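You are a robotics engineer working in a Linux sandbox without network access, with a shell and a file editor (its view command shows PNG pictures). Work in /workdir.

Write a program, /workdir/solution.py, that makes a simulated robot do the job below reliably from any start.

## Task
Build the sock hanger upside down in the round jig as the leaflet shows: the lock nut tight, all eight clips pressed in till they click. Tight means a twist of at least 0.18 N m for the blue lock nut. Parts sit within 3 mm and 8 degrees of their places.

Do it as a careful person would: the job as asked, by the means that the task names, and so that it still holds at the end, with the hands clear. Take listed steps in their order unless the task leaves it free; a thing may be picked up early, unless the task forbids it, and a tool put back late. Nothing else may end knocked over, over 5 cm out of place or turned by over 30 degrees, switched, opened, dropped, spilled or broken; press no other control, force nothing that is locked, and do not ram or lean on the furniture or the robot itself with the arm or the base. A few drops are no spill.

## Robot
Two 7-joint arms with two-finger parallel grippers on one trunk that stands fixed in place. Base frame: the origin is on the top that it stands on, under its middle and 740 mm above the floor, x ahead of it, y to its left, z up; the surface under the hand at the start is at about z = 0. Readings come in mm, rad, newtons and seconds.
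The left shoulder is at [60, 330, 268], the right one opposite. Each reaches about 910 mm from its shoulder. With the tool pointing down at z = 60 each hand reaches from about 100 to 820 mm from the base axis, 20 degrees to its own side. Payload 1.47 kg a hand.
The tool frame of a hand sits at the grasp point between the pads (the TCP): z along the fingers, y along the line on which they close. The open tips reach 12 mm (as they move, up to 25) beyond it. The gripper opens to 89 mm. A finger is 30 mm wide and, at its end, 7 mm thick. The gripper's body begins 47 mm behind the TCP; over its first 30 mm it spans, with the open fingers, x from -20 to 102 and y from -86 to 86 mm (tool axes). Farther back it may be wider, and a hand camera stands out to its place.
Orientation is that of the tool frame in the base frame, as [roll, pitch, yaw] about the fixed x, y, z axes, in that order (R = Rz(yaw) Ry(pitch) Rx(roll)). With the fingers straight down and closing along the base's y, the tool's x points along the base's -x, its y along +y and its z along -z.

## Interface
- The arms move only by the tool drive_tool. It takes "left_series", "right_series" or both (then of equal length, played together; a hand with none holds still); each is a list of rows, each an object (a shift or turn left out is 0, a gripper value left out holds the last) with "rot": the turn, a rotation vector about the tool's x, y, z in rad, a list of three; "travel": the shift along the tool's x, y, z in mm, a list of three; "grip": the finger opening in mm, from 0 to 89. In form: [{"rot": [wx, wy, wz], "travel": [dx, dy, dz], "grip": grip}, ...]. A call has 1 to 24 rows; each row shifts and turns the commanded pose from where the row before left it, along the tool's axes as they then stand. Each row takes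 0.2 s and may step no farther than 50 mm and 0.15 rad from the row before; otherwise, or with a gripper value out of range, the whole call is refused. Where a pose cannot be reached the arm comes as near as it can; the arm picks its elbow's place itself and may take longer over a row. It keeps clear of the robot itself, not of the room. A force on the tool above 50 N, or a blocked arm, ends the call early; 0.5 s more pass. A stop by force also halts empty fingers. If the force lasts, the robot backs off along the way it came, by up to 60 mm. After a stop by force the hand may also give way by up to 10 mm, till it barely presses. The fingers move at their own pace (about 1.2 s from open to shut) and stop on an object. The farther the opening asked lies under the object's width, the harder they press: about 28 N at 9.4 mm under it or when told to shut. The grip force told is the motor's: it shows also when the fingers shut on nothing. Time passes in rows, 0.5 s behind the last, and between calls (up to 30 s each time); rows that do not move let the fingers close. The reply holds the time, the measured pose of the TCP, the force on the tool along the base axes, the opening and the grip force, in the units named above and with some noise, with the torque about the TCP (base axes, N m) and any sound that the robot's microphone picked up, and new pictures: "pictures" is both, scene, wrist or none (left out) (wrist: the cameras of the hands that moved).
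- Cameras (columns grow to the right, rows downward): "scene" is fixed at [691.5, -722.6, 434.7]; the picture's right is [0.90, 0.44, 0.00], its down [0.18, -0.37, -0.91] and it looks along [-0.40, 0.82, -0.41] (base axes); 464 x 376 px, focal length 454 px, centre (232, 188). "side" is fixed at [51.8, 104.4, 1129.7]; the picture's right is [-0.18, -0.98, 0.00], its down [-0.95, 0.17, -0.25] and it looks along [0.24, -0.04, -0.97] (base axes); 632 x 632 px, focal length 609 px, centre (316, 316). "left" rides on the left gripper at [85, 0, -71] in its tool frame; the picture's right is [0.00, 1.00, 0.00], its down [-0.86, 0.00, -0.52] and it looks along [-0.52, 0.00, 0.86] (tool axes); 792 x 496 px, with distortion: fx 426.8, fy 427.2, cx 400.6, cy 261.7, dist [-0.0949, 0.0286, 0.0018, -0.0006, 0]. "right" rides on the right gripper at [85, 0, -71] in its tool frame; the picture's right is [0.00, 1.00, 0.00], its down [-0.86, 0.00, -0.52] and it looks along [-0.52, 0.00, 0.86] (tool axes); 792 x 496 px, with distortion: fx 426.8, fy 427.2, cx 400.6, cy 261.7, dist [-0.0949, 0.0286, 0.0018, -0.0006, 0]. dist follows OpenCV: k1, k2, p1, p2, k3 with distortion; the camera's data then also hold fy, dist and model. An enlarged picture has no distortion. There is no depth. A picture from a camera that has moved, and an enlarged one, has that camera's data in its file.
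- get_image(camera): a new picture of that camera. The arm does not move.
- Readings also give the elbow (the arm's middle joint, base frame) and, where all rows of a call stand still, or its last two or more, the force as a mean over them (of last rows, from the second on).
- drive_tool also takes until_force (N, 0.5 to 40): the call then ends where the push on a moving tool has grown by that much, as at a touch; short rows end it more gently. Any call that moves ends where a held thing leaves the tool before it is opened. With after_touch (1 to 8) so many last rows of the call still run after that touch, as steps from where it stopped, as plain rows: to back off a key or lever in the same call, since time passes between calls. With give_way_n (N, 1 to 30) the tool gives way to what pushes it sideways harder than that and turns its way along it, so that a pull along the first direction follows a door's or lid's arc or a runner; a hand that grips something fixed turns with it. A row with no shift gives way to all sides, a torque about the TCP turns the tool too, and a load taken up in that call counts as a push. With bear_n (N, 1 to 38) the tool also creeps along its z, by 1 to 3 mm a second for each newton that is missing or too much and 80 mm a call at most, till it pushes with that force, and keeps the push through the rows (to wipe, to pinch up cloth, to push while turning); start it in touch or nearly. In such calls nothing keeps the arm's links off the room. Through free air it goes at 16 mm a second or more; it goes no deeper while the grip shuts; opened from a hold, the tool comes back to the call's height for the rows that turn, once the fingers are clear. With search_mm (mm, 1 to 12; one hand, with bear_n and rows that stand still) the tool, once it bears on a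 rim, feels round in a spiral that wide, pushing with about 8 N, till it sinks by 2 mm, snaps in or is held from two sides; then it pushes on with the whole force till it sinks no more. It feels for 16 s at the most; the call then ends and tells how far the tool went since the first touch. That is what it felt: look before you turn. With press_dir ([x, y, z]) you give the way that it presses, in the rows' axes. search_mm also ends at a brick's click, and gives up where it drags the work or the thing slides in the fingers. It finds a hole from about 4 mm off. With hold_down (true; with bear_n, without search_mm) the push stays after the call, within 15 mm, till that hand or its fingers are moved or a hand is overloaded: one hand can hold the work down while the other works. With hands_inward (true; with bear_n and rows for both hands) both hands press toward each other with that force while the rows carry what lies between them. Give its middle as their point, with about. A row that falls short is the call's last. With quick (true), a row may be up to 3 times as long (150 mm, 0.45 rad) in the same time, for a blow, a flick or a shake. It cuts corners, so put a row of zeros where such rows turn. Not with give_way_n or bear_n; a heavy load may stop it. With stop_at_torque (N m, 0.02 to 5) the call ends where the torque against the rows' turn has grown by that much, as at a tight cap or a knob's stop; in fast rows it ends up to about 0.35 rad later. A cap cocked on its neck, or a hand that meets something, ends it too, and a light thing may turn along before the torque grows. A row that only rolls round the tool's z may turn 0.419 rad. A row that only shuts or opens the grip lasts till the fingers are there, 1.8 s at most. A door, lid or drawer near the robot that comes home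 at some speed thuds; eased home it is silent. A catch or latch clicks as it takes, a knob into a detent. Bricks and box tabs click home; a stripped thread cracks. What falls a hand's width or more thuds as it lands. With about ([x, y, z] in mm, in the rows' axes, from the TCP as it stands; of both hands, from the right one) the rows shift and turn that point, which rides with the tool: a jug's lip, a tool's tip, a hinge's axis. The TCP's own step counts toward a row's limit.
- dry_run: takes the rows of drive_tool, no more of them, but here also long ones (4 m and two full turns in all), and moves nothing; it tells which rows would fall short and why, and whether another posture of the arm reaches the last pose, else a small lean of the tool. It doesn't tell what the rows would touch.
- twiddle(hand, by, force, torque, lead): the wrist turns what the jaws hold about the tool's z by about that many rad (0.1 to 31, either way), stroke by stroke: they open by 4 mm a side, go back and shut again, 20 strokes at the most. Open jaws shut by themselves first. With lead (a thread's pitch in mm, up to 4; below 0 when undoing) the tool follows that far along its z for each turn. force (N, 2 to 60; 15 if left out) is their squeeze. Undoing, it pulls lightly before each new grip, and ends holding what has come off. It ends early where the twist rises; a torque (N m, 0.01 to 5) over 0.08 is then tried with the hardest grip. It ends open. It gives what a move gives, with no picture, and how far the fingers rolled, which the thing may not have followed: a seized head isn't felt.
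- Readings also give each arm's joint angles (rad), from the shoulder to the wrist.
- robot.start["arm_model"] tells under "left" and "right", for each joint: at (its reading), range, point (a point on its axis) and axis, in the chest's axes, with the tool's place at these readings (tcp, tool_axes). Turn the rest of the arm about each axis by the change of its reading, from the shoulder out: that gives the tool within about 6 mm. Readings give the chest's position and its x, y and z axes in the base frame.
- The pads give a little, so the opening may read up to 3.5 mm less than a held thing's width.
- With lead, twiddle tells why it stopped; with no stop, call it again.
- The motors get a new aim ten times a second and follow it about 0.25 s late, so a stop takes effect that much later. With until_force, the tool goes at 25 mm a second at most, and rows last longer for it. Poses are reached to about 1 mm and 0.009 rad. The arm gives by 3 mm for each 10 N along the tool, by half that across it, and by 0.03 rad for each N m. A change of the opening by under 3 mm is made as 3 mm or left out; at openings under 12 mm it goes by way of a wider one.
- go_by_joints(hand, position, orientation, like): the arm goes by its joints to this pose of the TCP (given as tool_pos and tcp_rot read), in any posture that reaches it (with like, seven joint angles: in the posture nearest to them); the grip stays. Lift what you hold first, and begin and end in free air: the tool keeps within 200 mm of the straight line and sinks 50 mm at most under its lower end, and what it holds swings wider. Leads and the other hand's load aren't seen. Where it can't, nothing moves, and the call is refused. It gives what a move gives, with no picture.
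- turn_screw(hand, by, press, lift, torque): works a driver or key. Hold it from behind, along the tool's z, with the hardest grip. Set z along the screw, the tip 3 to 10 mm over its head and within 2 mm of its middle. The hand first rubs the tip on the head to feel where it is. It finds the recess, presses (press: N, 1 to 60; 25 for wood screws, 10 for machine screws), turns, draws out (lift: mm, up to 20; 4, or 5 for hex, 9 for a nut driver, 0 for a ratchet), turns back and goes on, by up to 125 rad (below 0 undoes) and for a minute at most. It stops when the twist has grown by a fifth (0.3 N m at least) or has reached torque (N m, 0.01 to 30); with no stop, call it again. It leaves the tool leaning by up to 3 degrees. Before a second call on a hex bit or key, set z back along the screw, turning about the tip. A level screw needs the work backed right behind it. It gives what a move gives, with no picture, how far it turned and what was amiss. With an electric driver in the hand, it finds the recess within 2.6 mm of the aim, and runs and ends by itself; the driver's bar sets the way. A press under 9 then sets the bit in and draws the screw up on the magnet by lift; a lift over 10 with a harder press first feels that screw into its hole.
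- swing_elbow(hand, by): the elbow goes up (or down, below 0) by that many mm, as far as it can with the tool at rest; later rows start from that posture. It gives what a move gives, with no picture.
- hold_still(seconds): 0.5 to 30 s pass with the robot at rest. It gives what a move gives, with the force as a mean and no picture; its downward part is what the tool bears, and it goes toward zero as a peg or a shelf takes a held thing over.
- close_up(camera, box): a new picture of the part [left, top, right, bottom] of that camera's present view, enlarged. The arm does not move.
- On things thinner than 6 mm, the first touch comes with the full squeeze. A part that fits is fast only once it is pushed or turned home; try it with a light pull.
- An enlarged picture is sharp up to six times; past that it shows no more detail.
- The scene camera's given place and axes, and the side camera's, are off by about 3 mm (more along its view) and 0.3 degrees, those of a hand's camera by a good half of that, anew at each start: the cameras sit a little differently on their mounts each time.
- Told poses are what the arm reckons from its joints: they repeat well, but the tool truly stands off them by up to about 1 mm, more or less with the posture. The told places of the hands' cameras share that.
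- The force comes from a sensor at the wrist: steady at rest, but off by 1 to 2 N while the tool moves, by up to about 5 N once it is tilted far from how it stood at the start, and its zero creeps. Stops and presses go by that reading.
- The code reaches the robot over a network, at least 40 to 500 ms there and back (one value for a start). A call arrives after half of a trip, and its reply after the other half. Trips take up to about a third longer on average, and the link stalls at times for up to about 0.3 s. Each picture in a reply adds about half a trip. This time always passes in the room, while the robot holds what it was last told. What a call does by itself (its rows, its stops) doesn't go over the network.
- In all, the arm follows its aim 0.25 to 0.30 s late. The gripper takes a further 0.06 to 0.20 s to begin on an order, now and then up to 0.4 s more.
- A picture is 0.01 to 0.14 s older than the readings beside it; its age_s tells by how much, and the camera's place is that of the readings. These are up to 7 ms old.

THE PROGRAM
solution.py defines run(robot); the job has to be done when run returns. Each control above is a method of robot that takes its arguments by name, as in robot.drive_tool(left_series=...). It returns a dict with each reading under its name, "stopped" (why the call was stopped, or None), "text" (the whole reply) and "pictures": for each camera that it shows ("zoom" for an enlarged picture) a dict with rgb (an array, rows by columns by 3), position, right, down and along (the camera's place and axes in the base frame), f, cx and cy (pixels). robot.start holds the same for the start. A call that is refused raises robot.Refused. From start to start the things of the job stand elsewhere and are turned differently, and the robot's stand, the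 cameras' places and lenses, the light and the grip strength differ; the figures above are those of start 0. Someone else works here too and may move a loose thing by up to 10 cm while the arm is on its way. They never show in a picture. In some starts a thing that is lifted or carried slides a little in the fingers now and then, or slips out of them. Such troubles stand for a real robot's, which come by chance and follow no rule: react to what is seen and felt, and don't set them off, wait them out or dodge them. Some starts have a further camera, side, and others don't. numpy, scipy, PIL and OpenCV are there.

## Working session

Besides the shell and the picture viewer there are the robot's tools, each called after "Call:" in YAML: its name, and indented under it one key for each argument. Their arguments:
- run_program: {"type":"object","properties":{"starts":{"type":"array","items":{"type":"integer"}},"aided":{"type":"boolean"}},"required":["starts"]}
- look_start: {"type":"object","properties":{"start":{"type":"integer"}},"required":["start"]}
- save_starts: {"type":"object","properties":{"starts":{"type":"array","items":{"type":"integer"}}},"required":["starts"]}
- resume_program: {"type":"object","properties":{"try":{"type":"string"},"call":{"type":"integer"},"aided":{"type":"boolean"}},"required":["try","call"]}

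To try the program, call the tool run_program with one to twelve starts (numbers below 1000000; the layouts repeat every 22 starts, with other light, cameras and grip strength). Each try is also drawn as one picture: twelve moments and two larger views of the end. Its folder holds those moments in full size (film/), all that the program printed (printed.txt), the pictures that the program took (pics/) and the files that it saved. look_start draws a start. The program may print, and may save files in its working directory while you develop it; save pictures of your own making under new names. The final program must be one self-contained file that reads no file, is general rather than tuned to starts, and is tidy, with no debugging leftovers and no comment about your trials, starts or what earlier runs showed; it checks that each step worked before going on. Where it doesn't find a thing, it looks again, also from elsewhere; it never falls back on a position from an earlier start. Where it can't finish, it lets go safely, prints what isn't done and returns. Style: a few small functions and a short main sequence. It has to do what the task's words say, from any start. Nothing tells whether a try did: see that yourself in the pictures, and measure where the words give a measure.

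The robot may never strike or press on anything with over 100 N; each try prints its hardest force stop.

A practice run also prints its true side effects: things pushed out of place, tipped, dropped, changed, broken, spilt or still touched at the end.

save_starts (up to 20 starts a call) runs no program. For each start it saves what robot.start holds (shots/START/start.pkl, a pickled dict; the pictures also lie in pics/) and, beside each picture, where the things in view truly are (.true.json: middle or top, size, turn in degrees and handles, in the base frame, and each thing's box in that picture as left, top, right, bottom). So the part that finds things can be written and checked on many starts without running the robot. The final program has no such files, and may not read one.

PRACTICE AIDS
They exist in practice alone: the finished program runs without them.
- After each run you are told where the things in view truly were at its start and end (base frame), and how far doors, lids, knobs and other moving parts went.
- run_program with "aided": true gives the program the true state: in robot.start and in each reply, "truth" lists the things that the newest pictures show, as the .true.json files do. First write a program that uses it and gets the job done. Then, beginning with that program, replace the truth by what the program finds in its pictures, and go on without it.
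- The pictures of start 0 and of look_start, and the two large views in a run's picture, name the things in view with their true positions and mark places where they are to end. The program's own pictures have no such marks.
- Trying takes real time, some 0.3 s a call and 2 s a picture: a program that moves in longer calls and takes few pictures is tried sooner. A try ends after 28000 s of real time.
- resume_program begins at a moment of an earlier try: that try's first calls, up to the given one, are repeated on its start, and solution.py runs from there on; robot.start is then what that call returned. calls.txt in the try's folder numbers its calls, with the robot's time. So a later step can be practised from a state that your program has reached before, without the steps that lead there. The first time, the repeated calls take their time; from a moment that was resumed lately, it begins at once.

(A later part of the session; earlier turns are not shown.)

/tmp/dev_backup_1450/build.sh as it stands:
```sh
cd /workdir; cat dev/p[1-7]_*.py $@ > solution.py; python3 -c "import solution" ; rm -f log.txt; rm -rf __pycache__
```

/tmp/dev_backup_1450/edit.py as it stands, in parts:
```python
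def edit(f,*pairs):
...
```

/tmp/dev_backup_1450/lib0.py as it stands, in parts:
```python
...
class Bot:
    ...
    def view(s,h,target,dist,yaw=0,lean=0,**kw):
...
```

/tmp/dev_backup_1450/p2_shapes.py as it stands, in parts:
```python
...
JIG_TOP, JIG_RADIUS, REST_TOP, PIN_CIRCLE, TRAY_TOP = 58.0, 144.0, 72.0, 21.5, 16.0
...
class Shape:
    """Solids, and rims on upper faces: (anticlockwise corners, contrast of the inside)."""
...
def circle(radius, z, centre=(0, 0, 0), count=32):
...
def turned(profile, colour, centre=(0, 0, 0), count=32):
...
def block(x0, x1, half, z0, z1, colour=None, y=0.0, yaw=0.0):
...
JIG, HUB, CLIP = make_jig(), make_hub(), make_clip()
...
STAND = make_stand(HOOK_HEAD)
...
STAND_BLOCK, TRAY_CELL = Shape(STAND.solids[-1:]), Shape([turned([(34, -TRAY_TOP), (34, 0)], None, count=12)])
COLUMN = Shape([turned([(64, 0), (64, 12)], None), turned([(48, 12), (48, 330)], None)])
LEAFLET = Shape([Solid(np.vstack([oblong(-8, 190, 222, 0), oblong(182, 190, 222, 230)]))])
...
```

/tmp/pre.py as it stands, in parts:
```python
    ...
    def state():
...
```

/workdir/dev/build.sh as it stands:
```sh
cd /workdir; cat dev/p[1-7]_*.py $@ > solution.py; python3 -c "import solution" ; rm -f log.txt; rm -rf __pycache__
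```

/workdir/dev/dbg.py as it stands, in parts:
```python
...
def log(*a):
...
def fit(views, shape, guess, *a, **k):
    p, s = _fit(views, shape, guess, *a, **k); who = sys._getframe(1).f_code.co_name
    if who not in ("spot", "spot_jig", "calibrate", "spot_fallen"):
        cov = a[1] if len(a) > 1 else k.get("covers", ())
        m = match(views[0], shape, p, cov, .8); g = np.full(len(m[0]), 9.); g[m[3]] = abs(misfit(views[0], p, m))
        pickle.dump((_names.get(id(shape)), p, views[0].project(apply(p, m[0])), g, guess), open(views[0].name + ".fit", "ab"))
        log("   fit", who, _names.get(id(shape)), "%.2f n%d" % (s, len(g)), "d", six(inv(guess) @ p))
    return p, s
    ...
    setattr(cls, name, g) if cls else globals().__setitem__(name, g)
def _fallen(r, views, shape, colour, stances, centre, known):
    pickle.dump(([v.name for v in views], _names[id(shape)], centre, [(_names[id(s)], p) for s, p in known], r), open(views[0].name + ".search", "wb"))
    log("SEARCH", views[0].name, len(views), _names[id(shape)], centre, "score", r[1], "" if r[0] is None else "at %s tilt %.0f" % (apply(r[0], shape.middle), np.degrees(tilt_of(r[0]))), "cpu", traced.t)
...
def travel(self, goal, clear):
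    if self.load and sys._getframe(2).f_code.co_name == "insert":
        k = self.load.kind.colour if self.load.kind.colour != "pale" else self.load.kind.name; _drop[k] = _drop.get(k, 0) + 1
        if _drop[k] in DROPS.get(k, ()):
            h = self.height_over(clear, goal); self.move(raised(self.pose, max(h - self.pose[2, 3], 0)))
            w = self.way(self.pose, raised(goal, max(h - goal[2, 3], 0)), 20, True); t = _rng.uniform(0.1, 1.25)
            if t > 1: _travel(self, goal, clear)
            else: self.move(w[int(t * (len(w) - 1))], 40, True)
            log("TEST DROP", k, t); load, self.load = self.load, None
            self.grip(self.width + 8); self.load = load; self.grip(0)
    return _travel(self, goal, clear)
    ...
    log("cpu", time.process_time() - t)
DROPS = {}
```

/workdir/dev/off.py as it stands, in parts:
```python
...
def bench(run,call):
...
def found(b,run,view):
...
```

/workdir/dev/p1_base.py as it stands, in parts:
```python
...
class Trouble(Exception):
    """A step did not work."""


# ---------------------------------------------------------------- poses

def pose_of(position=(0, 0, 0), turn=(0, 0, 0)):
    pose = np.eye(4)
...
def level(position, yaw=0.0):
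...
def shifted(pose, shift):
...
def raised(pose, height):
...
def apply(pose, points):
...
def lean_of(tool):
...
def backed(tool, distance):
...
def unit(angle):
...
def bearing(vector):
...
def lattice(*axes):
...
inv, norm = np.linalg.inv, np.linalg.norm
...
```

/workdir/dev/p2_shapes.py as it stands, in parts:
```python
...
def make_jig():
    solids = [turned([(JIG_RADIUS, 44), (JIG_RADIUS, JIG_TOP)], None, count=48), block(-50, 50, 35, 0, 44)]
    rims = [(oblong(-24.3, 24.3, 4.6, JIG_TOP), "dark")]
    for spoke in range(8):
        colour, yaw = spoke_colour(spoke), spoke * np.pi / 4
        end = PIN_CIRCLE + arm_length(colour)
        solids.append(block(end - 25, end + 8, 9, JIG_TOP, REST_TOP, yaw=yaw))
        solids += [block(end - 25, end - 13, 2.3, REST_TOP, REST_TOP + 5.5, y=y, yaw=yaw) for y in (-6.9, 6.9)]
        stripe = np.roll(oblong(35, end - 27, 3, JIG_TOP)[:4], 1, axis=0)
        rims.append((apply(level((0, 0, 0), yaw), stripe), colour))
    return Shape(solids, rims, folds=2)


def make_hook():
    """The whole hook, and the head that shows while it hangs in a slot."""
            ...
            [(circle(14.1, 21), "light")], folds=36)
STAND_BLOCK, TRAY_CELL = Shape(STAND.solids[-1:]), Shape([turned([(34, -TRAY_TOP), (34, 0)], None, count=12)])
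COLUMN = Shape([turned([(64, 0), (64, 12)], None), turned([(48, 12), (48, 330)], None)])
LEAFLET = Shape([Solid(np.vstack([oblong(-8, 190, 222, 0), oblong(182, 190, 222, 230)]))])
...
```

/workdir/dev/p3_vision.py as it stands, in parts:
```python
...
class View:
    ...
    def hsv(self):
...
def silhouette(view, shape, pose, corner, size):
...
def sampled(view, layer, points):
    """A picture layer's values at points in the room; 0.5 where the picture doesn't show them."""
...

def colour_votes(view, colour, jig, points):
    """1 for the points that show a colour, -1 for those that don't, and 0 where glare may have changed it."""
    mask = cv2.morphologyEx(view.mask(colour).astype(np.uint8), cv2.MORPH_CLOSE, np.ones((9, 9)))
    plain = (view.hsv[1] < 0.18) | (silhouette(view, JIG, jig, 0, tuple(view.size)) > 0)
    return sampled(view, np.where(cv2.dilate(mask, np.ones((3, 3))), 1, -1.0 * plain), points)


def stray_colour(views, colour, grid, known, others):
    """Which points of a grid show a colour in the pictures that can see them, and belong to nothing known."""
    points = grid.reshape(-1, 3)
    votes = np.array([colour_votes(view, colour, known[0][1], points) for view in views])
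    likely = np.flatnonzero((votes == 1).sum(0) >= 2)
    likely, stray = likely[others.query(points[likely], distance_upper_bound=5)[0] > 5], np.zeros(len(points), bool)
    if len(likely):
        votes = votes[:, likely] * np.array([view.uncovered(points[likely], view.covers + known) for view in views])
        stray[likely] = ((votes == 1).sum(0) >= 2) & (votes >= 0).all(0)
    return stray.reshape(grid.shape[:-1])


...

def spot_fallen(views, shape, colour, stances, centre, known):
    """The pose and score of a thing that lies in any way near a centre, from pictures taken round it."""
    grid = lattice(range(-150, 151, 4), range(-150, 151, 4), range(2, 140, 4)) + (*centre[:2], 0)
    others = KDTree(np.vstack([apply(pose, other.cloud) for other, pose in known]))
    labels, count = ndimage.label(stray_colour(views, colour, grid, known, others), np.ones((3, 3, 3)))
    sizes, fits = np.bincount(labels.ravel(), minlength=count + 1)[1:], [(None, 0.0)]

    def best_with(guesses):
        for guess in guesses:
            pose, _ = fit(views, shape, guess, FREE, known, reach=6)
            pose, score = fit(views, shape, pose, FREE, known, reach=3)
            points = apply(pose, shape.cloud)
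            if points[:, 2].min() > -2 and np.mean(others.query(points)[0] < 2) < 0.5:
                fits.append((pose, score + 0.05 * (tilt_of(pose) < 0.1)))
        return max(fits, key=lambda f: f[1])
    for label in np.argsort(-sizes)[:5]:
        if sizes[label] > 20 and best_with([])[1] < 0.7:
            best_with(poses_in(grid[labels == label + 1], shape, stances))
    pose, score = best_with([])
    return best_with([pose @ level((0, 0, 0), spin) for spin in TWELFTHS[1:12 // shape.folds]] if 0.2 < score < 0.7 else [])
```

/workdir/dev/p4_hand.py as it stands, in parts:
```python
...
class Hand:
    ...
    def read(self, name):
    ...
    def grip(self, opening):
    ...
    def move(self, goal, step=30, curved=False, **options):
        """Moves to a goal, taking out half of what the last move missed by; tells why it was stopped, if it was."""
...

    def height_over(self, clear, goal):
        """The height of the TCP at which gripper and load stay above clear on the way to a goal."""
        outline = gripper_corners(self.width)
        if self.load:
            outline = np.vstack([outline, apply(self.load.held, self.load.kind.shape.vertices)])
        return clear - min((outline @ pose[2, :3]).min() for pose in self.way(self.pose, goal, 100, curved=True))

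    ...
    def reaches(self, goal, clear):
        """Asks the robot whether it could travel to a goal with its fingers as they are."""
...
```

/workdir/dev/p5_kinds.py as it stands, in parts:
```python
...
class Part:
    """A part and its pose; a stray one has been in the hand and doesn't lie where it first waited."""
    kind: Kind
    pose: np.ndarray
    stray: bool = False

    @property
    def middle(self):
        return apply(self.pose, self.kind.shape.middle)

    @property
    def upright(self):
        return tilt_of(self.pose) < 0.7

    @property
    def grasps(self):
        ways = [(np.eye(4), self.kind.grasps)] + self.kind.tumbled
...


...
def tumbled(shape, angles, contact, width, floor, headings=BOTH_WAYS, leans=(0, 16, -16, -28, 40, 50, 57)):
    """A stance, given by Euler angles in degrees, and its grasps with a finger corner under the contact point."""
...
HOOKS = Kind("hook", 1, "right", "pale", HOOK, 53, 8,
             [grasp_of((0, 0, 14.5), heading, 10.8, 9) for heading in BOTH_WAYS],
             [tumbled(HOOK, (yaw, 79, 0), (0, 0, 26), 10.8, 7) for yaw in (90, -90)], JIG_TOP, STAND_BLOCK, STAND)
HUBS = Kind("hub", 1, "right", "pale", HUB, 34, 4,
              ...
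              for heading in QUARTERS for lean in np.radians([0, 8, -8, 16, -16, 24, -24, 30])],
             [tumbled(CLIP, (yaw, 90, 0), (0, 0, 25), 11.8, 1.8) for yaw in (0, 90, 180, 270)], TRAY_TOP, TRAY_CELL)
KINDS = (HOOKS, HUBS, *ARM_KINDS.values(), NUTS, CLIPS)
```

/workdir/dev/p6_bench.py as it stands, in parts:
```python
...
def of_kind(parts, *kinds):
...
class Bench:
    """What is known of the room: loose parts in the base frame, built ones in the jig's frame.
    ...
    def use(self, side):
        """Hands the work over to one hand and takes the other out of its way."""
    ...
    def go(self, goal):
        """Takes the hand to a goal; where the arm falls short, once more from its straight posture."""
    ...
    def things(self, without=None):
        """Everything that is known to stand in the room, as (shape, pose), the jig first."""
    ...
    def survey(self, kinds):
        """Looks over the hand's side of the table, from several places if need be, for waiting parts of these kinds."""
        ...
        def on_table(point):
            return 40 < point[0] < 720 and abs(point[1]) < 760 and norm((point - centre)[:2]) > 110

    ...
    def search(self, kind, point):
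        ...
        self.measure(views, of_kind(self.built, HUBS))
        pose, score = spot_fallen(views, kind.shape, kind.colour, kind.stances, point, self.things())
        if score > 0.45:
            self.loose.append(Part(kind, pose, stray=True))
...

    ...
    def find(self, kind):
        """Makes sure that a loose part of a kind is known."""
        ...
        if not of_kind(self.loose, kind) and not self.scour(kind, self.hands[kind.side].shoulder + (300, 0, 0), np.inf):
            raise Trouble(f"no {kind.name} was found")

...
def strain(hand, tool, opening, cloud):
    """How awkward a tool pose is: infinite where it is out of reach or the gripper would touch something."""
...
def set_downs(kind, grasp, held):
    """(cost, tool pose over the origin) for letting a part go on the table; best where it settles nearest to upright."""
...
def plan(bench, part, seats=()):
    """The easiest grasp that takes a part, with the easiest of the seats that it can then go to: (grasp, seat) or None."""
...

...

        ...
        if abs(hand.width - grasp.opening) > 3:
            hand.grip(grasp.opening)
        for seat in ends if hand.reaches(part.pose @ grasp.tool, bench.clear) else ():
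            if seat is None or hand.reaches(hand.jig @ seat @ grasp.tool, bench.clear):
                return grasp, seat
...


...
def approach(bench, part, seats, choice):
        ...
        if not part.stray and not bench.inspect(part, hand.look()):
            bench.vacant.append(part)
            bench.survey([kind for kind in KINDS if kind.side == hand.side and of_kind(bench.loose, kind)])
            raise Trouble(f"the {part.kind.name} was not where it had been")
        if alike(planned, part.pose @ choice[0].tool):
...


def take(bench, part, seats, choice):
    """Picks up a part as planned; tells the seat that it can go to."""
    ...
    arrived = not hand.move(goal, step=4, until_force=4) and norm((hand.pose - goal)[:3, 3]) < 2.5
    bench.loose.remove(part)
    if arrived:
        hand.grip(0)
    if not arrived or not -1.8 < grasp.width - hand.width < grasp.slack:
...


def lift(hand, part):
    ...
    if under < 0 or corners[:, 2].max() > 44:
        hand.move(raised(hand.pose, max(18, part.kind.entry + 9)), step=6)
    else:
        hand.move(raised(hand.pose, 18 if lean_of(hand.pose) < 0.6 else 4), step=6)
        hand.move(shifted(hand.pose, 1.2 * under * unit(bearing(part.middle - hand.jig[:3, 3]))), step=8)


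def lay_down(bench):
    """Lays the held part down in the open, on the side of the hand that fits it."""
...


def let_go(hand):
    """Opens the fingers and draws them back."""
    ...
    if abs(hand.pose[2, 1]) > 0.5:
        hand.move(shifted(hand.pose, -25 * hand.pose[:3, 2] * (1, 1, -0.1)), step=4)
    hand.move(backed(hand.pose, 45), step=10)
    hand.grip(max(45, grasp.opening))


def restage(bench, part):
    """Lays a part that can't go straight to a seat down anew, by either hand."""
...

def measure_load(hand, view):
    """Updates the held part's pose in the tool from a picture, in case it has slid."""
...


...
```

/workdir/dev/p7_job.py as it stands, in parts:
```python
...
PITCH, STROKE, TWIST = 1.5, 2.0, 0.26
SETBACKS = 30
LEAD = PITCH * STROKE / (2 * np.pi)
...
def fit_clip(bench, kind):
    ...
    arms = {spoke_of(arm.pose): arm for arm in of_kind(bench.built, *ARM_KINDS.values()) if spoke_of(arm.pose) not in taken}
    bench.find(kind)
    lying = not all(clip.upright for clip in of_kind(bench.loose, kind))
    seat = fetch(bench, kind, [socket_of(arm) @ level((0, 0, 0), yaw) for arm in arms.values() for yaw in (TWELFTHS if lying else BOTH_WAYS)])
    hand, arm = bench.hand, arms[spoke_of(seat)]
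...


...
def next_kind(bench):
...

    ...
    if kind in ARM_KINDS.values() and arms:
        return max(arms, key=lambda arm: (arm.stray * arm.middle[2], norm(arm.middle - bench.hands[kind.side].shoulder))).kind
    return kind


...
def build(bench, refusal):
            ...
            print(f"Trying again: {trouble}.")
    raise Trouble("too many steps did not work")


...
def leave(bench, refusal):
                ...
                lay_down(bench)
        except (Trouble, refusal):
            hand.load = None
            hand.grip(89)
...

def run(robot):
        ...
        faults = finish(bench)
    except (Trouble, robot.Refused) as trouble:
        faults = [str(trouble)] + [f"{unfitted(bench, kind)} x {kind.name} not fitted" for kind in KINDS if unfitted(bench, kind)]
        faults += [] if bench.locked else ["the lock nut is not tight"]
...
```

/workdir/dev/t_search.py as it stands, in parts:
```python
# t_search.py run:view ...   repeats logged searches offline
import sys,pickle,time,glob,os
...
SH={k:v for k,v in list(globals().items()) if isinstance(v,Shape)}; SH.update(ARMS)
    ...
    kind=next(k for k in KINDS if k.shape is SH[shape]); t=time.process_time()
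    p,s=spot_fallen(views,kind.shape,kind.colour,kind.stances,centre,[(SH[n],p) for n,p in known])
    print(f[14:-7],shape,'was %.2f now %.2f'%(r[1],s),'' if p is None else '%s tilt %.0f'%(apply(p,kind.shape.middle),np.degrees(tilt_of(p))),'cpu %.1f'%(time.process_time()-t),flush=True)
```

```bash
cd /workdir; python3 - <<'E'
exec(open('/workdir/dev/edit.py').read())
edit('p1_base.py', ('''    """A step did not work."""
''','''    """A step did not work."""


class DeadEnd(Exception):
    """The job can't go on."""
'''))
edit('p2_shapes.py',
 ('''    return Shape(solids, rims, folds=2)


def make_hook''','''    jig = Shape(solids, rims, folds=2)
    keep_off = [circle(JIG_RADIUS + 2, z, count=400) for z in (43, 50, JIG_TOP)]
    jig.cloud = np.vstack([jig.cloud] + keep_off)
    return jig


def make_hook'''),
 ('''STAND_BLOCK, TRAY_CELL = Shape(STAND.solids[-1:]), Shape([turned([(34, -TRAY_TOP), (34, 0)], None, count=12)])
''','''STAND_BLOCK = Shape([STAND.solids[-1], block(-40, 40, 35, -JIG_TOP, 3.5 - JIG_TOP)])
TRAY_CELL = Shape([turned([(34, -TRAY_TOP), (34, 0)], None, count=12)])
'''))
edit('p3_vision.py',
 (('def colour_votes(', 'def stray_colour'), '''def colour_votes(view, colour, known, points):
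    """1 for the points that show a colour, -1 for those that don't, and 0 where glare or the backdrop may deceive."""
    def before(*shapes):
        return sum(silhouette(view, shape, pose, 0, tuple(view.size)) for shape, pose in known if shape in shapes) > 0
    mask = cv2.morphologyEx(view.mask(colour).astype(np.uint8), cv2.MORPH_CLOSE, np.ones((9, 9)))
    plain = (view.hsv[1] < 0.18) | before(JIG)
    return sampled(view, np.where(cv2.dilate(mask, np.ones((3, 3))), 1.0 * ~before(LEAFLET, COLUMN), -1.0 * plain), points)


'''),
 ('colour_votes(view, colour, known[0][1], points)', 'colour_votes(view, colour, known, points)'),
 ('def spot_fallen(views, shape, colour, stances, centre, known):\n    """The pose and score of a thing that lies in any way near a centre, from pictures taken round it."""',
  'def spot_fallen(views, shape, colour, stances, centre, known, hints):\n    """The pose and score of a thing that lies in any way near a centre or at a hinted pose, from pictures taken round it."""'),
 ('''    for label in np.argsort(-sizes)[:5]:''', '''    best_with(hints)
    for label in np.argsort(-sizes)[:5]:'''))
edit('p5_kinds.py',
 ('''    """A part and its pose; a stray one has been in the hand and doesn't lie where it first waited."""
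    kind: Kind
    pose: np.ndarray
    stray: bool = False
''','''    """A part and its pose. A stray one doesn't lie where it first waited; for a cornered one no grasp was found."""
    kind: Kind
    pose: np.ndarray
    stray: bool = False
    cornered: bool = False
'''),
 ('(yaw, 79, 0)', '(yaw, 81, 0)'),
 ('tumbled(CLIP, (yaw, 90, 0), (0, 0, 25), 11.8, 1.8)', 'tumbled(CLIP, (yaw, 92.5, 0), (0, 0, 25), 13.3, 1.8)'))
edit('p4_hand.py',
 ('''    def height_over(self''', '''    def draw_out(self, goal):
        """Moves gently out of a tight place; where the tool catches on something, it steps away from the jig and goes on."""
        for _ in range(4):
            if not self.move(goal, step=5, until_force=12):
                return
            away = 4 * unit(bearing((self.pose - self.jig)[:3, 3]))
            self.move(shifted(self.pose, away), step=2, until_force=12)
            goal = shifted(goal, away)
        raise DeadEnd(f"the {self.side} hand is caught")

    def height_over(self'''))
edit('p6_bench.py',
 ('''abs(point[1]) < 760 and norm''', '''abs(point[1]) < 760 and (point - centre)[1] * hand.sign > -150 and norm'''),
 ('''        pose, score = spot_fallen(views, kind.shape, kind.colour, kind.stances, point, self.things())
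''','''        slots = [raised(self.hand.jig, JIG_TOP)] + [pose for shape, pose in self.fixtures if shape is STAND_BLOCK]
        hints = [slot @ pose_of((x, 0, 0)) for slot in slots for x in range(-16, 17, 8) if kind is HOOKS]
        pose, score = spot_fallen(views, kind.shape, kind.colour, kind.stances, point, self.things(), hints)
'''),
 ('raise Trouble(f"no {kind.name} was found")', 'raise DeadEnd(f"no {kind.name} was found")'),
 ('''            bench.vacant.append(part)
            bench.survey([kind for kind in KINDS if kind.side == hand.side and of_kind(bench.loose, kind)])
''','''            kinds = [kind for kind in KINDS if kind.side == hand.side and of_kind(bench.loose, kind)]
            bench.loose.remove(part)
            bench.vacant.append(part)
            bench.survey(kinds)
'''),
 ('''        hand.grip(grasp.opening)
        hand.move(backed(goal, 50), step=10)
''','''        hand.grip(grasp.opening)
        hand.draw_out(backed(goal, 50))
'''),
 ('''        hand.move(raised(hand.pose, max(18, part.kind.entry + 9)), step=6)
    else:
        hand.move(raised(hand.pose, 18 if lean_of(hand.pose) < 0.6 else 4), step=6)
        hand.move(shifted(hand.pose, 1.2 * under * unit(bearing(part.middle - hand.jig[:3, 3]))), step=8)
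''','''        hand.draw_out(raised(hand.pose, max(18, part.kind.entry + 9)))
    else:
        hand.draw_out(raised(hand.pose, 18 if lean_of(hand.pose) < 0.6 else 4))
        hand.draw_out(shifted(hand.pose, 1.2 * under * unit(bearing(part.middle - hand.jig[:3, 3]))))
'''),
 (('def lay_down(bench):', 'def let_go(hand):'), '''def free_spots(bench, kind, cloud):
    """Open places on the table, on the side of the hand that fits a kind of part; the best first."""
    spots = lattice(range(200, 601, 40), range(-560, 561, 40), [0]).reshape(-1, 3)
    room = KDTree(cloud[:, :2]).query(spots[:, :2])[0].clip(max=kind.shape.radius + 60)
    home = bench.jig[:3, 3] + (0, 300 * bench.hands[kind.side].sign, 0)
    return spots[np.argsort(norm(spots - home, axis=1) + norm(spots - bench.hand.shoulder, axis=1).clip(600) - 6 * room)[:10]]


def lay_down(bench):
    """Lays the held part down in the open, turned so that it can be taken again and brought to its seat."""
    hand, load, cloud = bench.hand, bench.hand.load, bench.cloud()
    spots, fitter = free_spots(bench, load.kind, cloud), bench.hands[load.kind.side]

    def awkwardness(goal):
        part = Part(load.kind, goal @ load.held)
        steep = [grasp for grasp in part.grasps if not part.upright and lean_of(grasp.tool) < 0.8]
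        again = min([20] + [strain(fitter, part.pose @ grasp.tool, grasp.opening, cloud) for grasp in steep])
        return strain(hand, goal, load.grasp.width + 5, cloud) + again
    for _, tool in set_downs(load.kind, load.grasp, load.held):
        centred = shifted(tool, -apply(tool @ load.held, load.kind.shape.middle) * (1, 1, 0))
        goals = [level(spot, bearing(spot - hand.shoulder) + twist) @ centred
                 for spot, twist in product(spots, (1.6, -1.6, 0.8, -0.8, 2.4, -2.4, 0))]
        for cost, goal in sorted(zip(map(awkwardness, goals), goals), key=lambda option: option[0])[:12]:
            if cost < 27 and hand.reaches(goal, bench.clear):
                bench.go(raised(goal, 20))
                hand.move(goal, step=3, until_force=3)
                bench.lost.append((load.kind, apply(goal @ load.held, load.kind.shape.middle)))
                return let_go(hand)
    raise Trouble(f"there is no room to lay the {load.kind.name} down")


'''),
 ('''        hand.move(shifted(hand.pose, -25 * hand.pose[:3, 2] * (1, 1, -0.1)), step=4)
    hand.move(backed(hand.pose, 45), step=10)
''','''        hand.draw_out(shifted(hand.pose, -25 * hand.pose[:3, 2] * (1, 1, -0.1)))
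    hand.draw_out(backed(hand.pose, 45))
'''),
 (('    bench.loose.remove(part)\n    bench.lost.append((part.kind, part.middle))\n    raise Trouble(f"the {part.kind.name} lies', 'def measure_load'), '''    if part.cornered:
        bench.loose.remove(part)
        bench.lost.append((part.kind, part.middle))
    part.cornered = True
    raise Trouble(f"the {part.kind.name} lies where it can't be taken")


def queue(bench, kind):
    """The loose parts of a kind: strays first, from the top, then those near the arm's foot, and cornered ones last."""
    bench.find(kind)
    shoulder = bench.hands[kind.side].shoulder
    return sorted(of_kind(bench.loose, kind), key=lambda part: (part.cornered, -part.stray * part.middle[2], norm(part.middle - shoulder)))


def fetch(bench, kind, seats):
    """Picks up a part of a kind and tells which of the seats it can go to."""
    first, *others = queue(bench, kind)
    bench.use(kind.side)
    in_the_way = any(part.stray and not part.cornered and part.middle[2] > JIG_TOP for part in bench.loose if part is not first)
    for part in [first] + [part for part in others if not first.stray and not part.stray]:
        choice = not (first.stray and in_the_way) and (part.upright or kind.holder) and plan(bench, part, seats)
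        if choice:
            return take(bench, part, seats, choice)
    restage(bench, first)
    raise Trouble(f"the {kind.name} could not go straight to a seat")


'''))
edit('p7_job.py',
 ('''    bench.find(kind)
    lying = not all(clip.upright for clip in of_kind(bench.loose, kind))
''','''    lying = not queue(bench, kind)[0].upright
'''),
 ('''        return max(arms, key=lambda arm: (arm.stray * arm.middle[2], norm(arm.middle - bench.hands[kind.side].shoulder))).kind
''','''        shoulder = bench.hands[kind.side].shoulder
        return max(arms, key=lambda arm: (not arm.cornered, arm.stray * arm.middle[2], norm(arm.middle - shoulder))).kind
'''),
 ('    raise Trouble("too many steps did not work")', '    raise DeadEnd("too many steps did not work")'),
 ('    except (Trouble, robot.Refused) as trouble:\n        faults', '    except (Trouble, DeadEnd, robot.Refused) as trouble:\n        faults'),
 ('        except (Trouble, refusal):\n            hand.load = None', '        except (Trouble, DeadEnd, refusal):\n            hand.load = None'),
 ('SETBACKS = 30','SETBACKS = 40'))
edit('dbg.py',
 ('def _fallen(r, views, shape, colour, stances, centre, known):', 'def _fallen(r, views, shape, colour, stances, centre, known, hints):'),
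 ('t = _rng.uniform(0.1, 1.25)', 't = _rng.uniform(0.02, TMAX)'),
 ('DROPS = {}', 'DROPS, TMAX = {}, 0.5'),
 ('not in ("spot", "spot_jig", "calibrate", "spot_fallen")', 'not in ("spot", "spot_jig", "calibrate", "spot_fallen", "best_with")'))
edit('t_search.py', ("[(SH[n],p) for n,p in known])", "[(SH[n],p) for n,p in known],[s@pose_of((x,0,0)) for s in [raised(known[0][1],58)]+[p for n,p in known if n=='STAND_BLOCK'] for x in range(-16,17,8) if kind is HOOKS])"))
E
sh dev/build.sh; python3 dev/t_search.py 047_start10:11 047_start15:{11,15} 047_start17:{11,15,19,29,49} 047_start13:{11,15} 047_start12:{10,21,29,33,77,173,183,187}
```

```text
047_start10/v011 HOOK was 0.15 now 0.78 [365.62  50.53  50.31] tilt 0 cpu 4.7
047_start15/v011 HOOK was 0.17 now 0.76 [ 571.25 -210.17   11.58] tilt 81 cpu 5.6
047_start15/v015 HOOK was 0.16 now 0.76 [ 571.03 -209.98   11.58] tilt 81 cpu 4.5
047_start17/v011 HOOK was 0.25 now 0.17 [470.83 -60.64  21.67] tilt 115 cpu 10.0
047_start17/v015 HOOK was 0.39 now 0.30 [379.53 122.18  69.91] tilt 104 cpu 11.1
047_start17/v019 HOOK was 0.70 now 0.70 [462.76 -50.15  11.21] tilt 81 cpu 18.3
047_start17/v029 HOOK was 0.22 now 0.20 [478.33 -74.69  18.11] tilt 90 cpu 12.4
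047_start17/v049 HOOK was 0.40 now 0.20 [516.84 -74.48  49.26] tilt 19 cpu 8.5
047_start13/v011 HOOK was 0.16 now 0.16 [ 439.08 -165.44   69.94] tilt 17 cpu 8.7
047_start13/v015 HOOK was 0.59 now 0.59 [ 299.18 -133.83   12.15] tilt 81 cpu 7.3
047_start12/v010 HOOK was 0.70 now 0.70 [510.69  19.41  11.36] tilt 81 cpu 10.0
047_start12/v021 HUB was 0.22 now 0.22 [379.81  60.02  77.79] tilt 55 cpu 6.0
047_start12/v029 HUB was 0.28 now 0.17 [479.61 -90.83  28.97] tilt 82 cpu 2.4
047_start12/v033 HUB was 0.46 now 0.46 [ 326.   -131.39   22.99] tilt 142 cpu 4.8
047_start12/v077 teal was 0.68 now 0.68 [317.6 356.1   8.5] tilt 88 cpu 9.0
047_start12/v173 CLIP was 0.88 now 0.88 [320.03 -42.21  25.55] tilt 0 cpu 6.6
047_start12/v183 CLIP was 0.66 now 0.67 [ 353.02 -201.07   22.8 ] tilt 90 cpu 8.3
047_start12/v187 CLIP was 0.74 now 0.74 [ 439.57 -164.2     7.45] tilt 92 cpu 4.3
```

```bash
cd /workdir; cat > dev/drops.py <<'E'
SETBACKS = 70
_ad3 = advance
def advance(b):
    if not DROPS:
        DROPS.update(yellow=[1, 3, 6, 9], teal=[_rng.randint(1, 4)], orange=[_rng.randint(1, 4)])
        DROPS[_rng.choice(["hook", "hook", "hub", "blue"])] = [1]; log("DROPS", DROPS)
    if b.hand and b.hand.state["time_s"] > 3300: raise DeadEnd("test time is over")
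    _ad3(b)
_s3 = Bench.search
def search(b, *a):
    if b.hand.state["time_s"] > 3400: raise DeadEnd("test time is over")
    return _s3(b, *a)
Bench.search = search
E
sh dev/build.sh dev/dbg.py dev/drops.py
```

```text
(no output)
```

Call:
run_program:
  starts: [32,35,37,39,53,29]

```text
start 32: the program ran to its end; ended at 3312 s after 1556 calls; force stops 0; side effects: none; picture: runs/048_start32/film.png
truly, at the start (base frame, mm): white hanger hook middle [456.0, -137.0, 50.0], turned -98.0 degrees; grey pinned hub middle [361.0, -213.0, 9.0], turned -101.0 degrees; long teal arm middle [159.0, 175.0, 8.0], turned -66.0 degrees; short orange arm middle [179.0, 467.0, 8.0], turned -76.0 degrees; long teal arm middle [290.0, 276.0, 8.0], turned -88.0 degrees; short orange arm middle [248.0, 466.0, 8.0], turned -104.0 degrees; long teal arm middle [331.0, 318.0, 8.0], turned -87.0 degrees; short orange arm middle [339.0, 475.0, 8.0], turned -106.0 degrees; long teal arm middle [432.0, 319.0, 8.0], turned -82.0 degrees; short orange arm middle [475.0, 452.0, 8.0], turned -92.0 degrees; yellow swivel clip middle [180.0, -174.0, 31.0], turned -78.0 degrees; yellow swivel clip middle [189.0, -219.0, 31.0], turned -78.0 degrees; yellow swivel clip middle [199.0, -264.0, 31.0], turned -78.0 degrees; yellow swivel clip middle [208.0, -309.0, 31.0], turned -78.0 degrees; yellow swivel clip middle [228.0, -163.0, 31.0], turned -78.0 degrees; yellow swivel clip middle [238.0, -208.0, 31.0], turned -78.0 degrees
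truly, at the end (base frame, mm): white hanger hook middle [452.0, -66.0, 11.0], turned -83.0 degrees; grey pinned hub middle [361.0, -213.0, 9.0], turned -101.0 degrees; long teal arm middle [159.0, 175.0, 8.0], turned -66.0 degrees; short orange arm middle [179.0, 467.0, 8.0], turned -76.0 degrees; long teal arm middle [290.0, 276.0, 8.0], turned -88.0 degrees; short orange arm middle [248.0, 466.0, 8.0], turned -104.0 degrees; long teal arm middle [331.0, 318.0, 8.0], turned -87.0 degrees; short orange arm middle [339.0, 475.0, 8.0], turned -106.0 degrees; long teal arm middle [432.0, 319.0, 8.0], turned -82.0 degrees; short orange arm middle [475.0, 452.0, 8.0], turned -92.0 degrees; yellow swivel clip middle [180.0, -174.0, 31.0], turned -78.0 degrees; yellow swivel clip middle [189.0, -219.0, 31.0], turned -78.0 degrees; yellow swivel clip middle [199.0, -264.0, 31.0], turned -78.0 degrees; yellow swivel clip middle [208.0, -309.0, 31.0], turned -78.0 degrees; yellow swivel clip middle [228.0, -163.0, 31.0], turned -78.0 degrees; yellow swivel clip middle [238.0, -208.0, 31.0], turned -78.0 degrees
Not done: test time is over; 1 x hook not fitted; 1 x hub not fitted; 4 x teal arm not fitted; 4 x orange arm not fitted; 1 x lock nut not fitted; 8 x clip not fitted; the lock nut is not tight.

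start 35: the program ran to its end; ended at 3420 s after 1733 calls; force stops 0; side effects: none; picture: runs/048_start35/film.png
truly, at the start (base frame, mm): white hanger hook middle [438.0, -175.0, 50.0], turned -105.0 degrees; grey pinned hub middle [334.0, -188.0, 9.0], turned -73.0 degrees; long teal arm middle [158.0, 214.0, 8.0], turned -94.0 degrees; short orange arm middle [183.0, 362.0, 8.0], turned -123.0 degrees; long teal arm middle [266.0, 306.0, 8.0], turned -100.0 degrees; short orange arm middle [197.0, 460.0, 8.0], turned -126.0 degrees; long teal arm middle [313.0, 270.0, 8.0], turned -89.0 degrees; short orange arm middle [322.0, 404.0, 8.0], turned -73.0 degrees; long teal arm middle [358.0, 270.0, 8.0], turned -94.0 degrees; short orange arm middle [479.0, 388.0, 8.0], turned -55.0 degrees; yellow swivel clip middle [142.0, -70.0, 31.0], turned -85.0 degrees; yellow swivel clip middle [146.0, -116.0, 31.0], turned -85.0 degrees; yellow swivel clip middle [151.0, -161.0, 31.0], turned -85.0 degrees; yellow swivel clip middle [155.0, -207.0, 31.0], turned -85.0 degrees; yellow swivel clip middle [192.0, -65.0, 31.0], turned -85.0 degrees; yellow swivel clip middle [196.0, -111.0, 31.0], turned -85.0 degrees
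truly, at the end (base frame, mm): white hanger hook middle [365.0, 49.0, 50.0], turned 89.0 degrees; grey pinned hub middle [365.0, 49.0, 71.0], turned 88.0 degrees; long teal arm middle [440.0, 50.0, 80.0], turned 1.0 degrees; short orange arm middle [324.0, 10.0, 80.0], turned -135.0 degrees; long teal arm middle [365.0, 124.0, 80.0], turned 90.0 degrees; short orange arm middle [325.0, 91.0, 80.0], turned 135.0 degrees; long teal arm middle [290.0, 51.0, 80.0], turned 180.0 degrees; short orange arm middle [405.0, 90.0, 80.0], turned 47.0 degrees; long teal arm middle [365.0, -26.0, 80.0], turned -90.0 degrees; short orange arm middle [406.0, 9.0, 80.0], turned -43.0 degrees; yellow swivel clip middle [237.0, 51.0, 102.0], turned 1.0 degrees; yellow swivel clip middle [73.0, 15.0, 7.0], turned 44.0 degrees; yellow swivel clip middle [301.0, 115.0, 102.0], turned -43.0 degrees; yellow swivel clip middle [299.0, -15.0, 102.0], turned -135.0 degrees; yellow swivel clip middle [365.0, -78.0, 102.0], turned -89.0 degrees; yellow swivel clip middle [365.0, 177.0, 102.0], turned -88.0 degrees
Not done: test time is over; 1 x clip not fitted.

start 37: the program ran to its end; ended at 2193 s after 1182 calls; force stops 0; side effects: none; picture: runs/048_start37/film.png
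truly, at the start (base frame, mm): white hanger hook middle [552.0, -341.0, 50.0], turned -91.0 degrees; grey pinned hub middle [458.0, -471.0, 9.0], turned -62.0 degrees; long teal arm middle [125.0, -10.0, 8.0], turned -95.0 degrees; short orange arm middle [114.0, 179.0, 8.0], turned -105.0 degrees; long teal arm middle [206.0, 17.0, 8.0], turned -113.0 degrees; short orange arm middle [299.0, 281.0, 8.0], turned -86.0 degrees; long teal arm middle [306.0, 66.0, 8.0], turned -71.0 degrees; short orange arm middle [245.0, 238.0, 8.0], turned -108.0 degrees; long teal arm middle [363.0, 53.0, 8.0], turned -94.0 degrees; short orange arm middle [422.0, 183.0, 8.0], turned -114.0 degrees; yellow swivel clip middle [202.0, -350.0, 31.0], turned -51.0 degrees; yellow swivel clip middle [231.0, -386.0, 31.0], turned -51.0 degrees; yellow swivel clip middle [260.0, -421.0, 31.0], turned -51.0 degrees; yellow swivel clip middle [290.0, -457.0, 31.0], turned -51.0 degrees; yellow swivel clip middle [241.0, -319.0, 31.0], turned -51.0 degrees; yellow swivel clip middle [270.0, -354.0, 31.0], turned -51.0 degrees
truly, at the end (base frame, mm): white hanger hook middle [365.0, -151.0, 50.0], turned -91.0 degrees; grey pinned hub middle [365.0, -151.0, 71.0], turned -1.0 degrees; long teal arm middle [165.0, 2.0, 8.0], turned -98.0 degrees; short orange arm middle [114.0, 179.0, 8.0], turned -105.0 degrees; long teal arm middle [289.0, -150.0, 80.0], turned 180.0 degrees; short orange arm middle [405.0, -110.0, 80.0], turned 46.0 degrees; long teal arm middle [365.0, -226.0, 80.0], turned -90.0 degrees; short orange arm middle [325.0, -110.0, 80.0], turned 135.0 degrees; long teal arm middle [365.0, -75.0, 80.0], turned 90.0 degrees; short orange arm middle [325.0, -191.0,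 80.0], turned -136.0 degrees; yellow swivel clip middle [202.0, -350.0, 31.0], turned -51.0 degrees; yellow swivel clip middle [231.0, -386.0, 31.0], turned -51.0 degrees; yellow swivel clip middle [260.0, -421.0, 31.0], turned -51.0 degrees; yellow swivel clip middle [290.0, -457.0, 31.0], turned -51.0 degrees; yellow swivel clip middle [241.0, -319.0, 31.0], turned -51.0 degrees; yellow swivel clip middle [270.0, -354.0, 31.0], turned -51.0 degrees
Not done: too many steps did not work; 1 x teal arm not fitted; 1 x orange arm not fitted; 1 x lock nut not fitted; 8 x clip not fitted; the lock nut is not tight.

start 39: the program ran to its end; ended at 2894 s after 1345 calls; force stops 0; side effects: none; picture: runs/048_start39/film.png
truly, at the start (base frame, mm): white hanger hook middle [511.0, -102.0, 50.0], turned -120.0 degrees; grey pinned hub middle [522.0, -291.0, 9.0], turned -93.0 degrees; long teal arm middle [200.0, 177.0, 8.0], turned -111.0 degrees; short orange arm middle [187.0, 410.0, 8.0], turned -111.0 degrees; long teal arm middle [288.0, 273.0, 8.0], turned -102.0 degrees; short orange arm middle [294.0, 465.0, 8.0], turned -79.0 degrees; long teal arm middle [354.0, 313.0, 8.0], turned -91.0 degrees; short orange arm middle [337.0, 476.0, 8.0], turned -88.0 degrees; long teal arm middle [424.0, 295.0, 8.0], turned -91.0 degrees; short orange arm middle [451.0, 461.0, 8.0], turned -65.0 degrees; yellow swivel clip middle [249.0, -134.0, 31.0], turned -88.0 degrees; yellow swivel clip middle [251.0, -180.0, 31.0], turned -88.0 degrees; yellow swivel clip middle [252.0, -226.0, 31.0], turned -88.0 degrees; yellow swivel clip middle [254.0, -272.0, 31.0], turned -88.0 degrees; yellow swivel clip middle [299.0, -132.0, 31.0], turned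 -88.0 degrees; yellow swivel clip middle [301.0, -178.0, 31.0], turned -88.0 degrees
truly, at the end (base frame, mm): white hanger hook middle [365.0, 49.0, 50.0], turned -92.0 degrees; grey pinned hub middle [365.0, 48.0, 71.0], turned 87.0 degrees; long teal arm middle [366.0, 123.0, 80.0], turned 90.0 degrees; short orange arm middle [404.0, 89.0, 80.0], turned 47.0 degrees; long teal arm middle [289.0, 50.0, 80.0], turned 179.0 degrees; short orange arm middle [325.0, 91.0, 80.0], turned 134.0 degrees; long teal arm middle [364.0, -27.0, 80.0], turned -89.0 degrees; short orange arm middle [323.0, 9.0, 80.0], turned -136.0 degrees; long teal arm middle [440.0, 49.0, 80.0], turned 2.0 degrees; short orange arm middle [406.0, 9.0, 80.0], turned -41.0 degrees; yellow swivel clip middle [365.0, -80.0, 102.0], turned -91.0 degrees; yellow swivel clip middle [432.0, -14.0, 102.0], turned -45.0 degrees; yellow swivel clip middle [298.0, -16.0, 102.0], turned 42.0 degrees; yellow swivel clip middle [301.0, 115.0, 102.0], turned -46.0 degrees; yellow swivel clip middle [428.0, 114.0, 102.0], turned 44.0 degrees; yellow swivel clip middle [492.0, 51.0, 102.0], turned 179.0 degrees
The sock hanger is built.

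start 53: the program ran to its end; ended at 3449 s after 2003 calls; force stops 0; side effects: none; picture: runs/048_start53/film.png
truly, at the start (base frame, mm): white hanger hook middle [567.0, -81.0, 50.0], turned -71.0 degrees; grey pinned hub middle [463.0, -218.0, 9.0], turned -118.0 degrees; long teal arm middle [175.0, 352.0, 8.0], turned -88.0 degrees; short orange arm middle [118.0, 497.0, 8.0], turned -127.0 degrees; long teal arm middle [253.0, 364.0, 8.0], turned -89.0 degrees; short orange arm middle [425.0, 433.0, 8.0], turned -87.0 degrees; long teal arm middle [320.0, 331.0, 8.0], turned -85.0 degrees; short orange arm middle [227.0, 510.0, 8.0], turned -114.0 degrees; long teal arm middle [380.0, 375.0, 8.0], turned -99.0 degrees; short orange arm middle [448.0, 545.0, 8.0], turned -81.0 degrees; yellow swivel clip middle [280.0, -51.0, 31.0], turned -116.0 degrees; yellow swivel clip middle [260.0, -93.0, 31.0], turned -116.0 degrees; yellow swivel clip middle [240.0, -134.0, 31.0], turned -116.0 degrees; yellow swivel clip middle [220.0, -176.0, 31.0], turned -116.0 degrees; yellow swivel clip middle [325.0, -73.0, 31.0], turned -116.0 degrees; yellow swivel clip middle [305.0, -115.0, 31.0], turned -116.0 degrees
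truly, at the end (base frame, mm): white hanger hook middle [365.0, 149.0, 50.0], turned -91.0 degrees; grey pinned hub middle [365.0, 149.0, 71.0], turned -92.0 degrees; long teal arm middle [440.0, 149.0, 80.0], turned 1.0 degrees; short orange arm middle [405.0, 189.0, 80.0], turned 47.0 degrees; long teal arm middle [366.0, 225.0, 80.0], turned 90.0 degrees; short orange arm middle [324.0, 109.0, 80.0], turned -134.0 degrees; long teal arm middle [365.0, 74.0, 80.0], turned -90.0 degrees; short orange arm middle [325.0, 191.0, 80.0], turned 135.0 degrees; long teal arm middle [289.0, 150.0, 80.0], turned 180.0 degrees; short orange arm middle [406.0, 109.0, 80.0], turned -43.0 degrees; yellow swivel clip middle [375.0, -204.0, 7.0], turned 99.0 degrees; yellow swivel clip middle [365.0, 277.0, 102.0], turned 89.0 degrees; yellow swivel clip middle [301.0, 215.0, 102.0], turned 134.0 degrees; yellow swivel clip middle [429.0, 214.0, 102.0], turned -135.0 degrees; yellow swivel clip middle [237.0, 150.0, 102.0], turned 179.0 degrees; yellow swivel clip middle [365.0, 21.0, 102.0], turned -89.0 degrees
Not done: test time is over; 1 x clip not fitted.

start 29: the program ran to its end; ended at 3333 s after 2174 calls; force stops 0; side effects: none; picture: runs/048_start29/film.png
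truly, at the start (base frame, mm): white hanger hook middle [448.0, -253.0, 50.0], turned -113.0 degrees; grey pinned hub middle [466.0, -421.0, 9.0], turned -85.0 degrees; long teal arm middle [193.0, 134.0, 8.0], turned -103.0 degrees; short orange arm middle [238.0, 360.0, 8.0], turned -85.0 degrees; long teal arm middle [280.0, 195.0, 8.0], turned -73.0 degrees; short orange arm middle [275.0, 385.0, 8.0], turned -91.0 degrees; long teal arm middle [336.0, 218.0, 8.0], turned -85.0 degrees; short orange arm middle [460.0, 320.0, 8.0], turned -93.0 degrees; long teal arm middle [384.0, 213.0, 8.0], turned -93.0 degrees; short orange arm middle [316.0, 369.0, 8.0], turned -87.0 degrees; yellow swivel clip middle [196.0, -202.0, 31.0], turned -87.0 degrees; yellow swivel clip middle [199.0, -248.0, 31.0], turned -87.0 degrees; yellow swivel clip middle [201.0, -294.0, 31.0], turned -87.0 degrees; yellow swivel clip middle [203.0, -340.0, 31.0], turned -87.0 degrees; yellow swivel clip middle [246.0, -199.0, 31.0], turned -87.0 degrees; yellow swivel clip middle [249.0, -245.0, 31.0], turned -87.0 degrees
truly, at the end (base frame, mm): white hanger hook middle [365.0, -51.0, 50.0], turned -92.0 degrees; grey pinned hub middle [365.0, -50.0, 71.0], turned -2.0 degrees; long teal arm middle [365.0, 25.0, 80.0], turned 90.0 degrees; short orange arm middle [405.0, -10.0, 80.0], turned 46.0 degrees; long teal arm middle [289.0, -50.0, 80.0], turned 179.0 degrees; short orange arm middle [325.0, -9.0, 80.0], turned 134.0 degrees; long teal arm middle [365.0, -126.0, 80.0], turned -89.0 degrees; short orange arm middle [324.0, -91.0, 80.0], turned -134.0 degrees; long teal arm middle [440.0, -50.0, 80.0], turned 1.0 degrees; short orange arm middle [406.0, -91.0, 80.0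], turned -43.0 degrees; yellow swivel clip middle [431.0, -115.0, 102.0], turned 137.0 degrees; yellow swivel clip middle [301.0, 15.0, 102.0], turned -45.0 degrees; yellow swivel clip middle [429.0, 15.0, 102.0], turned -135.0 degrees; yellow swivel clip middle [156.0, -355.0, 7.0], turned 57.0 degrees; yellow swivel clip middle [237.0, -49.0, 102.0], turned 0.0 degrees; yellow swivel clip middle [366.0, -178.0, 102.0], turned -89.0 degrees
Not done: test time is over; 1 x clip not fitted.
```

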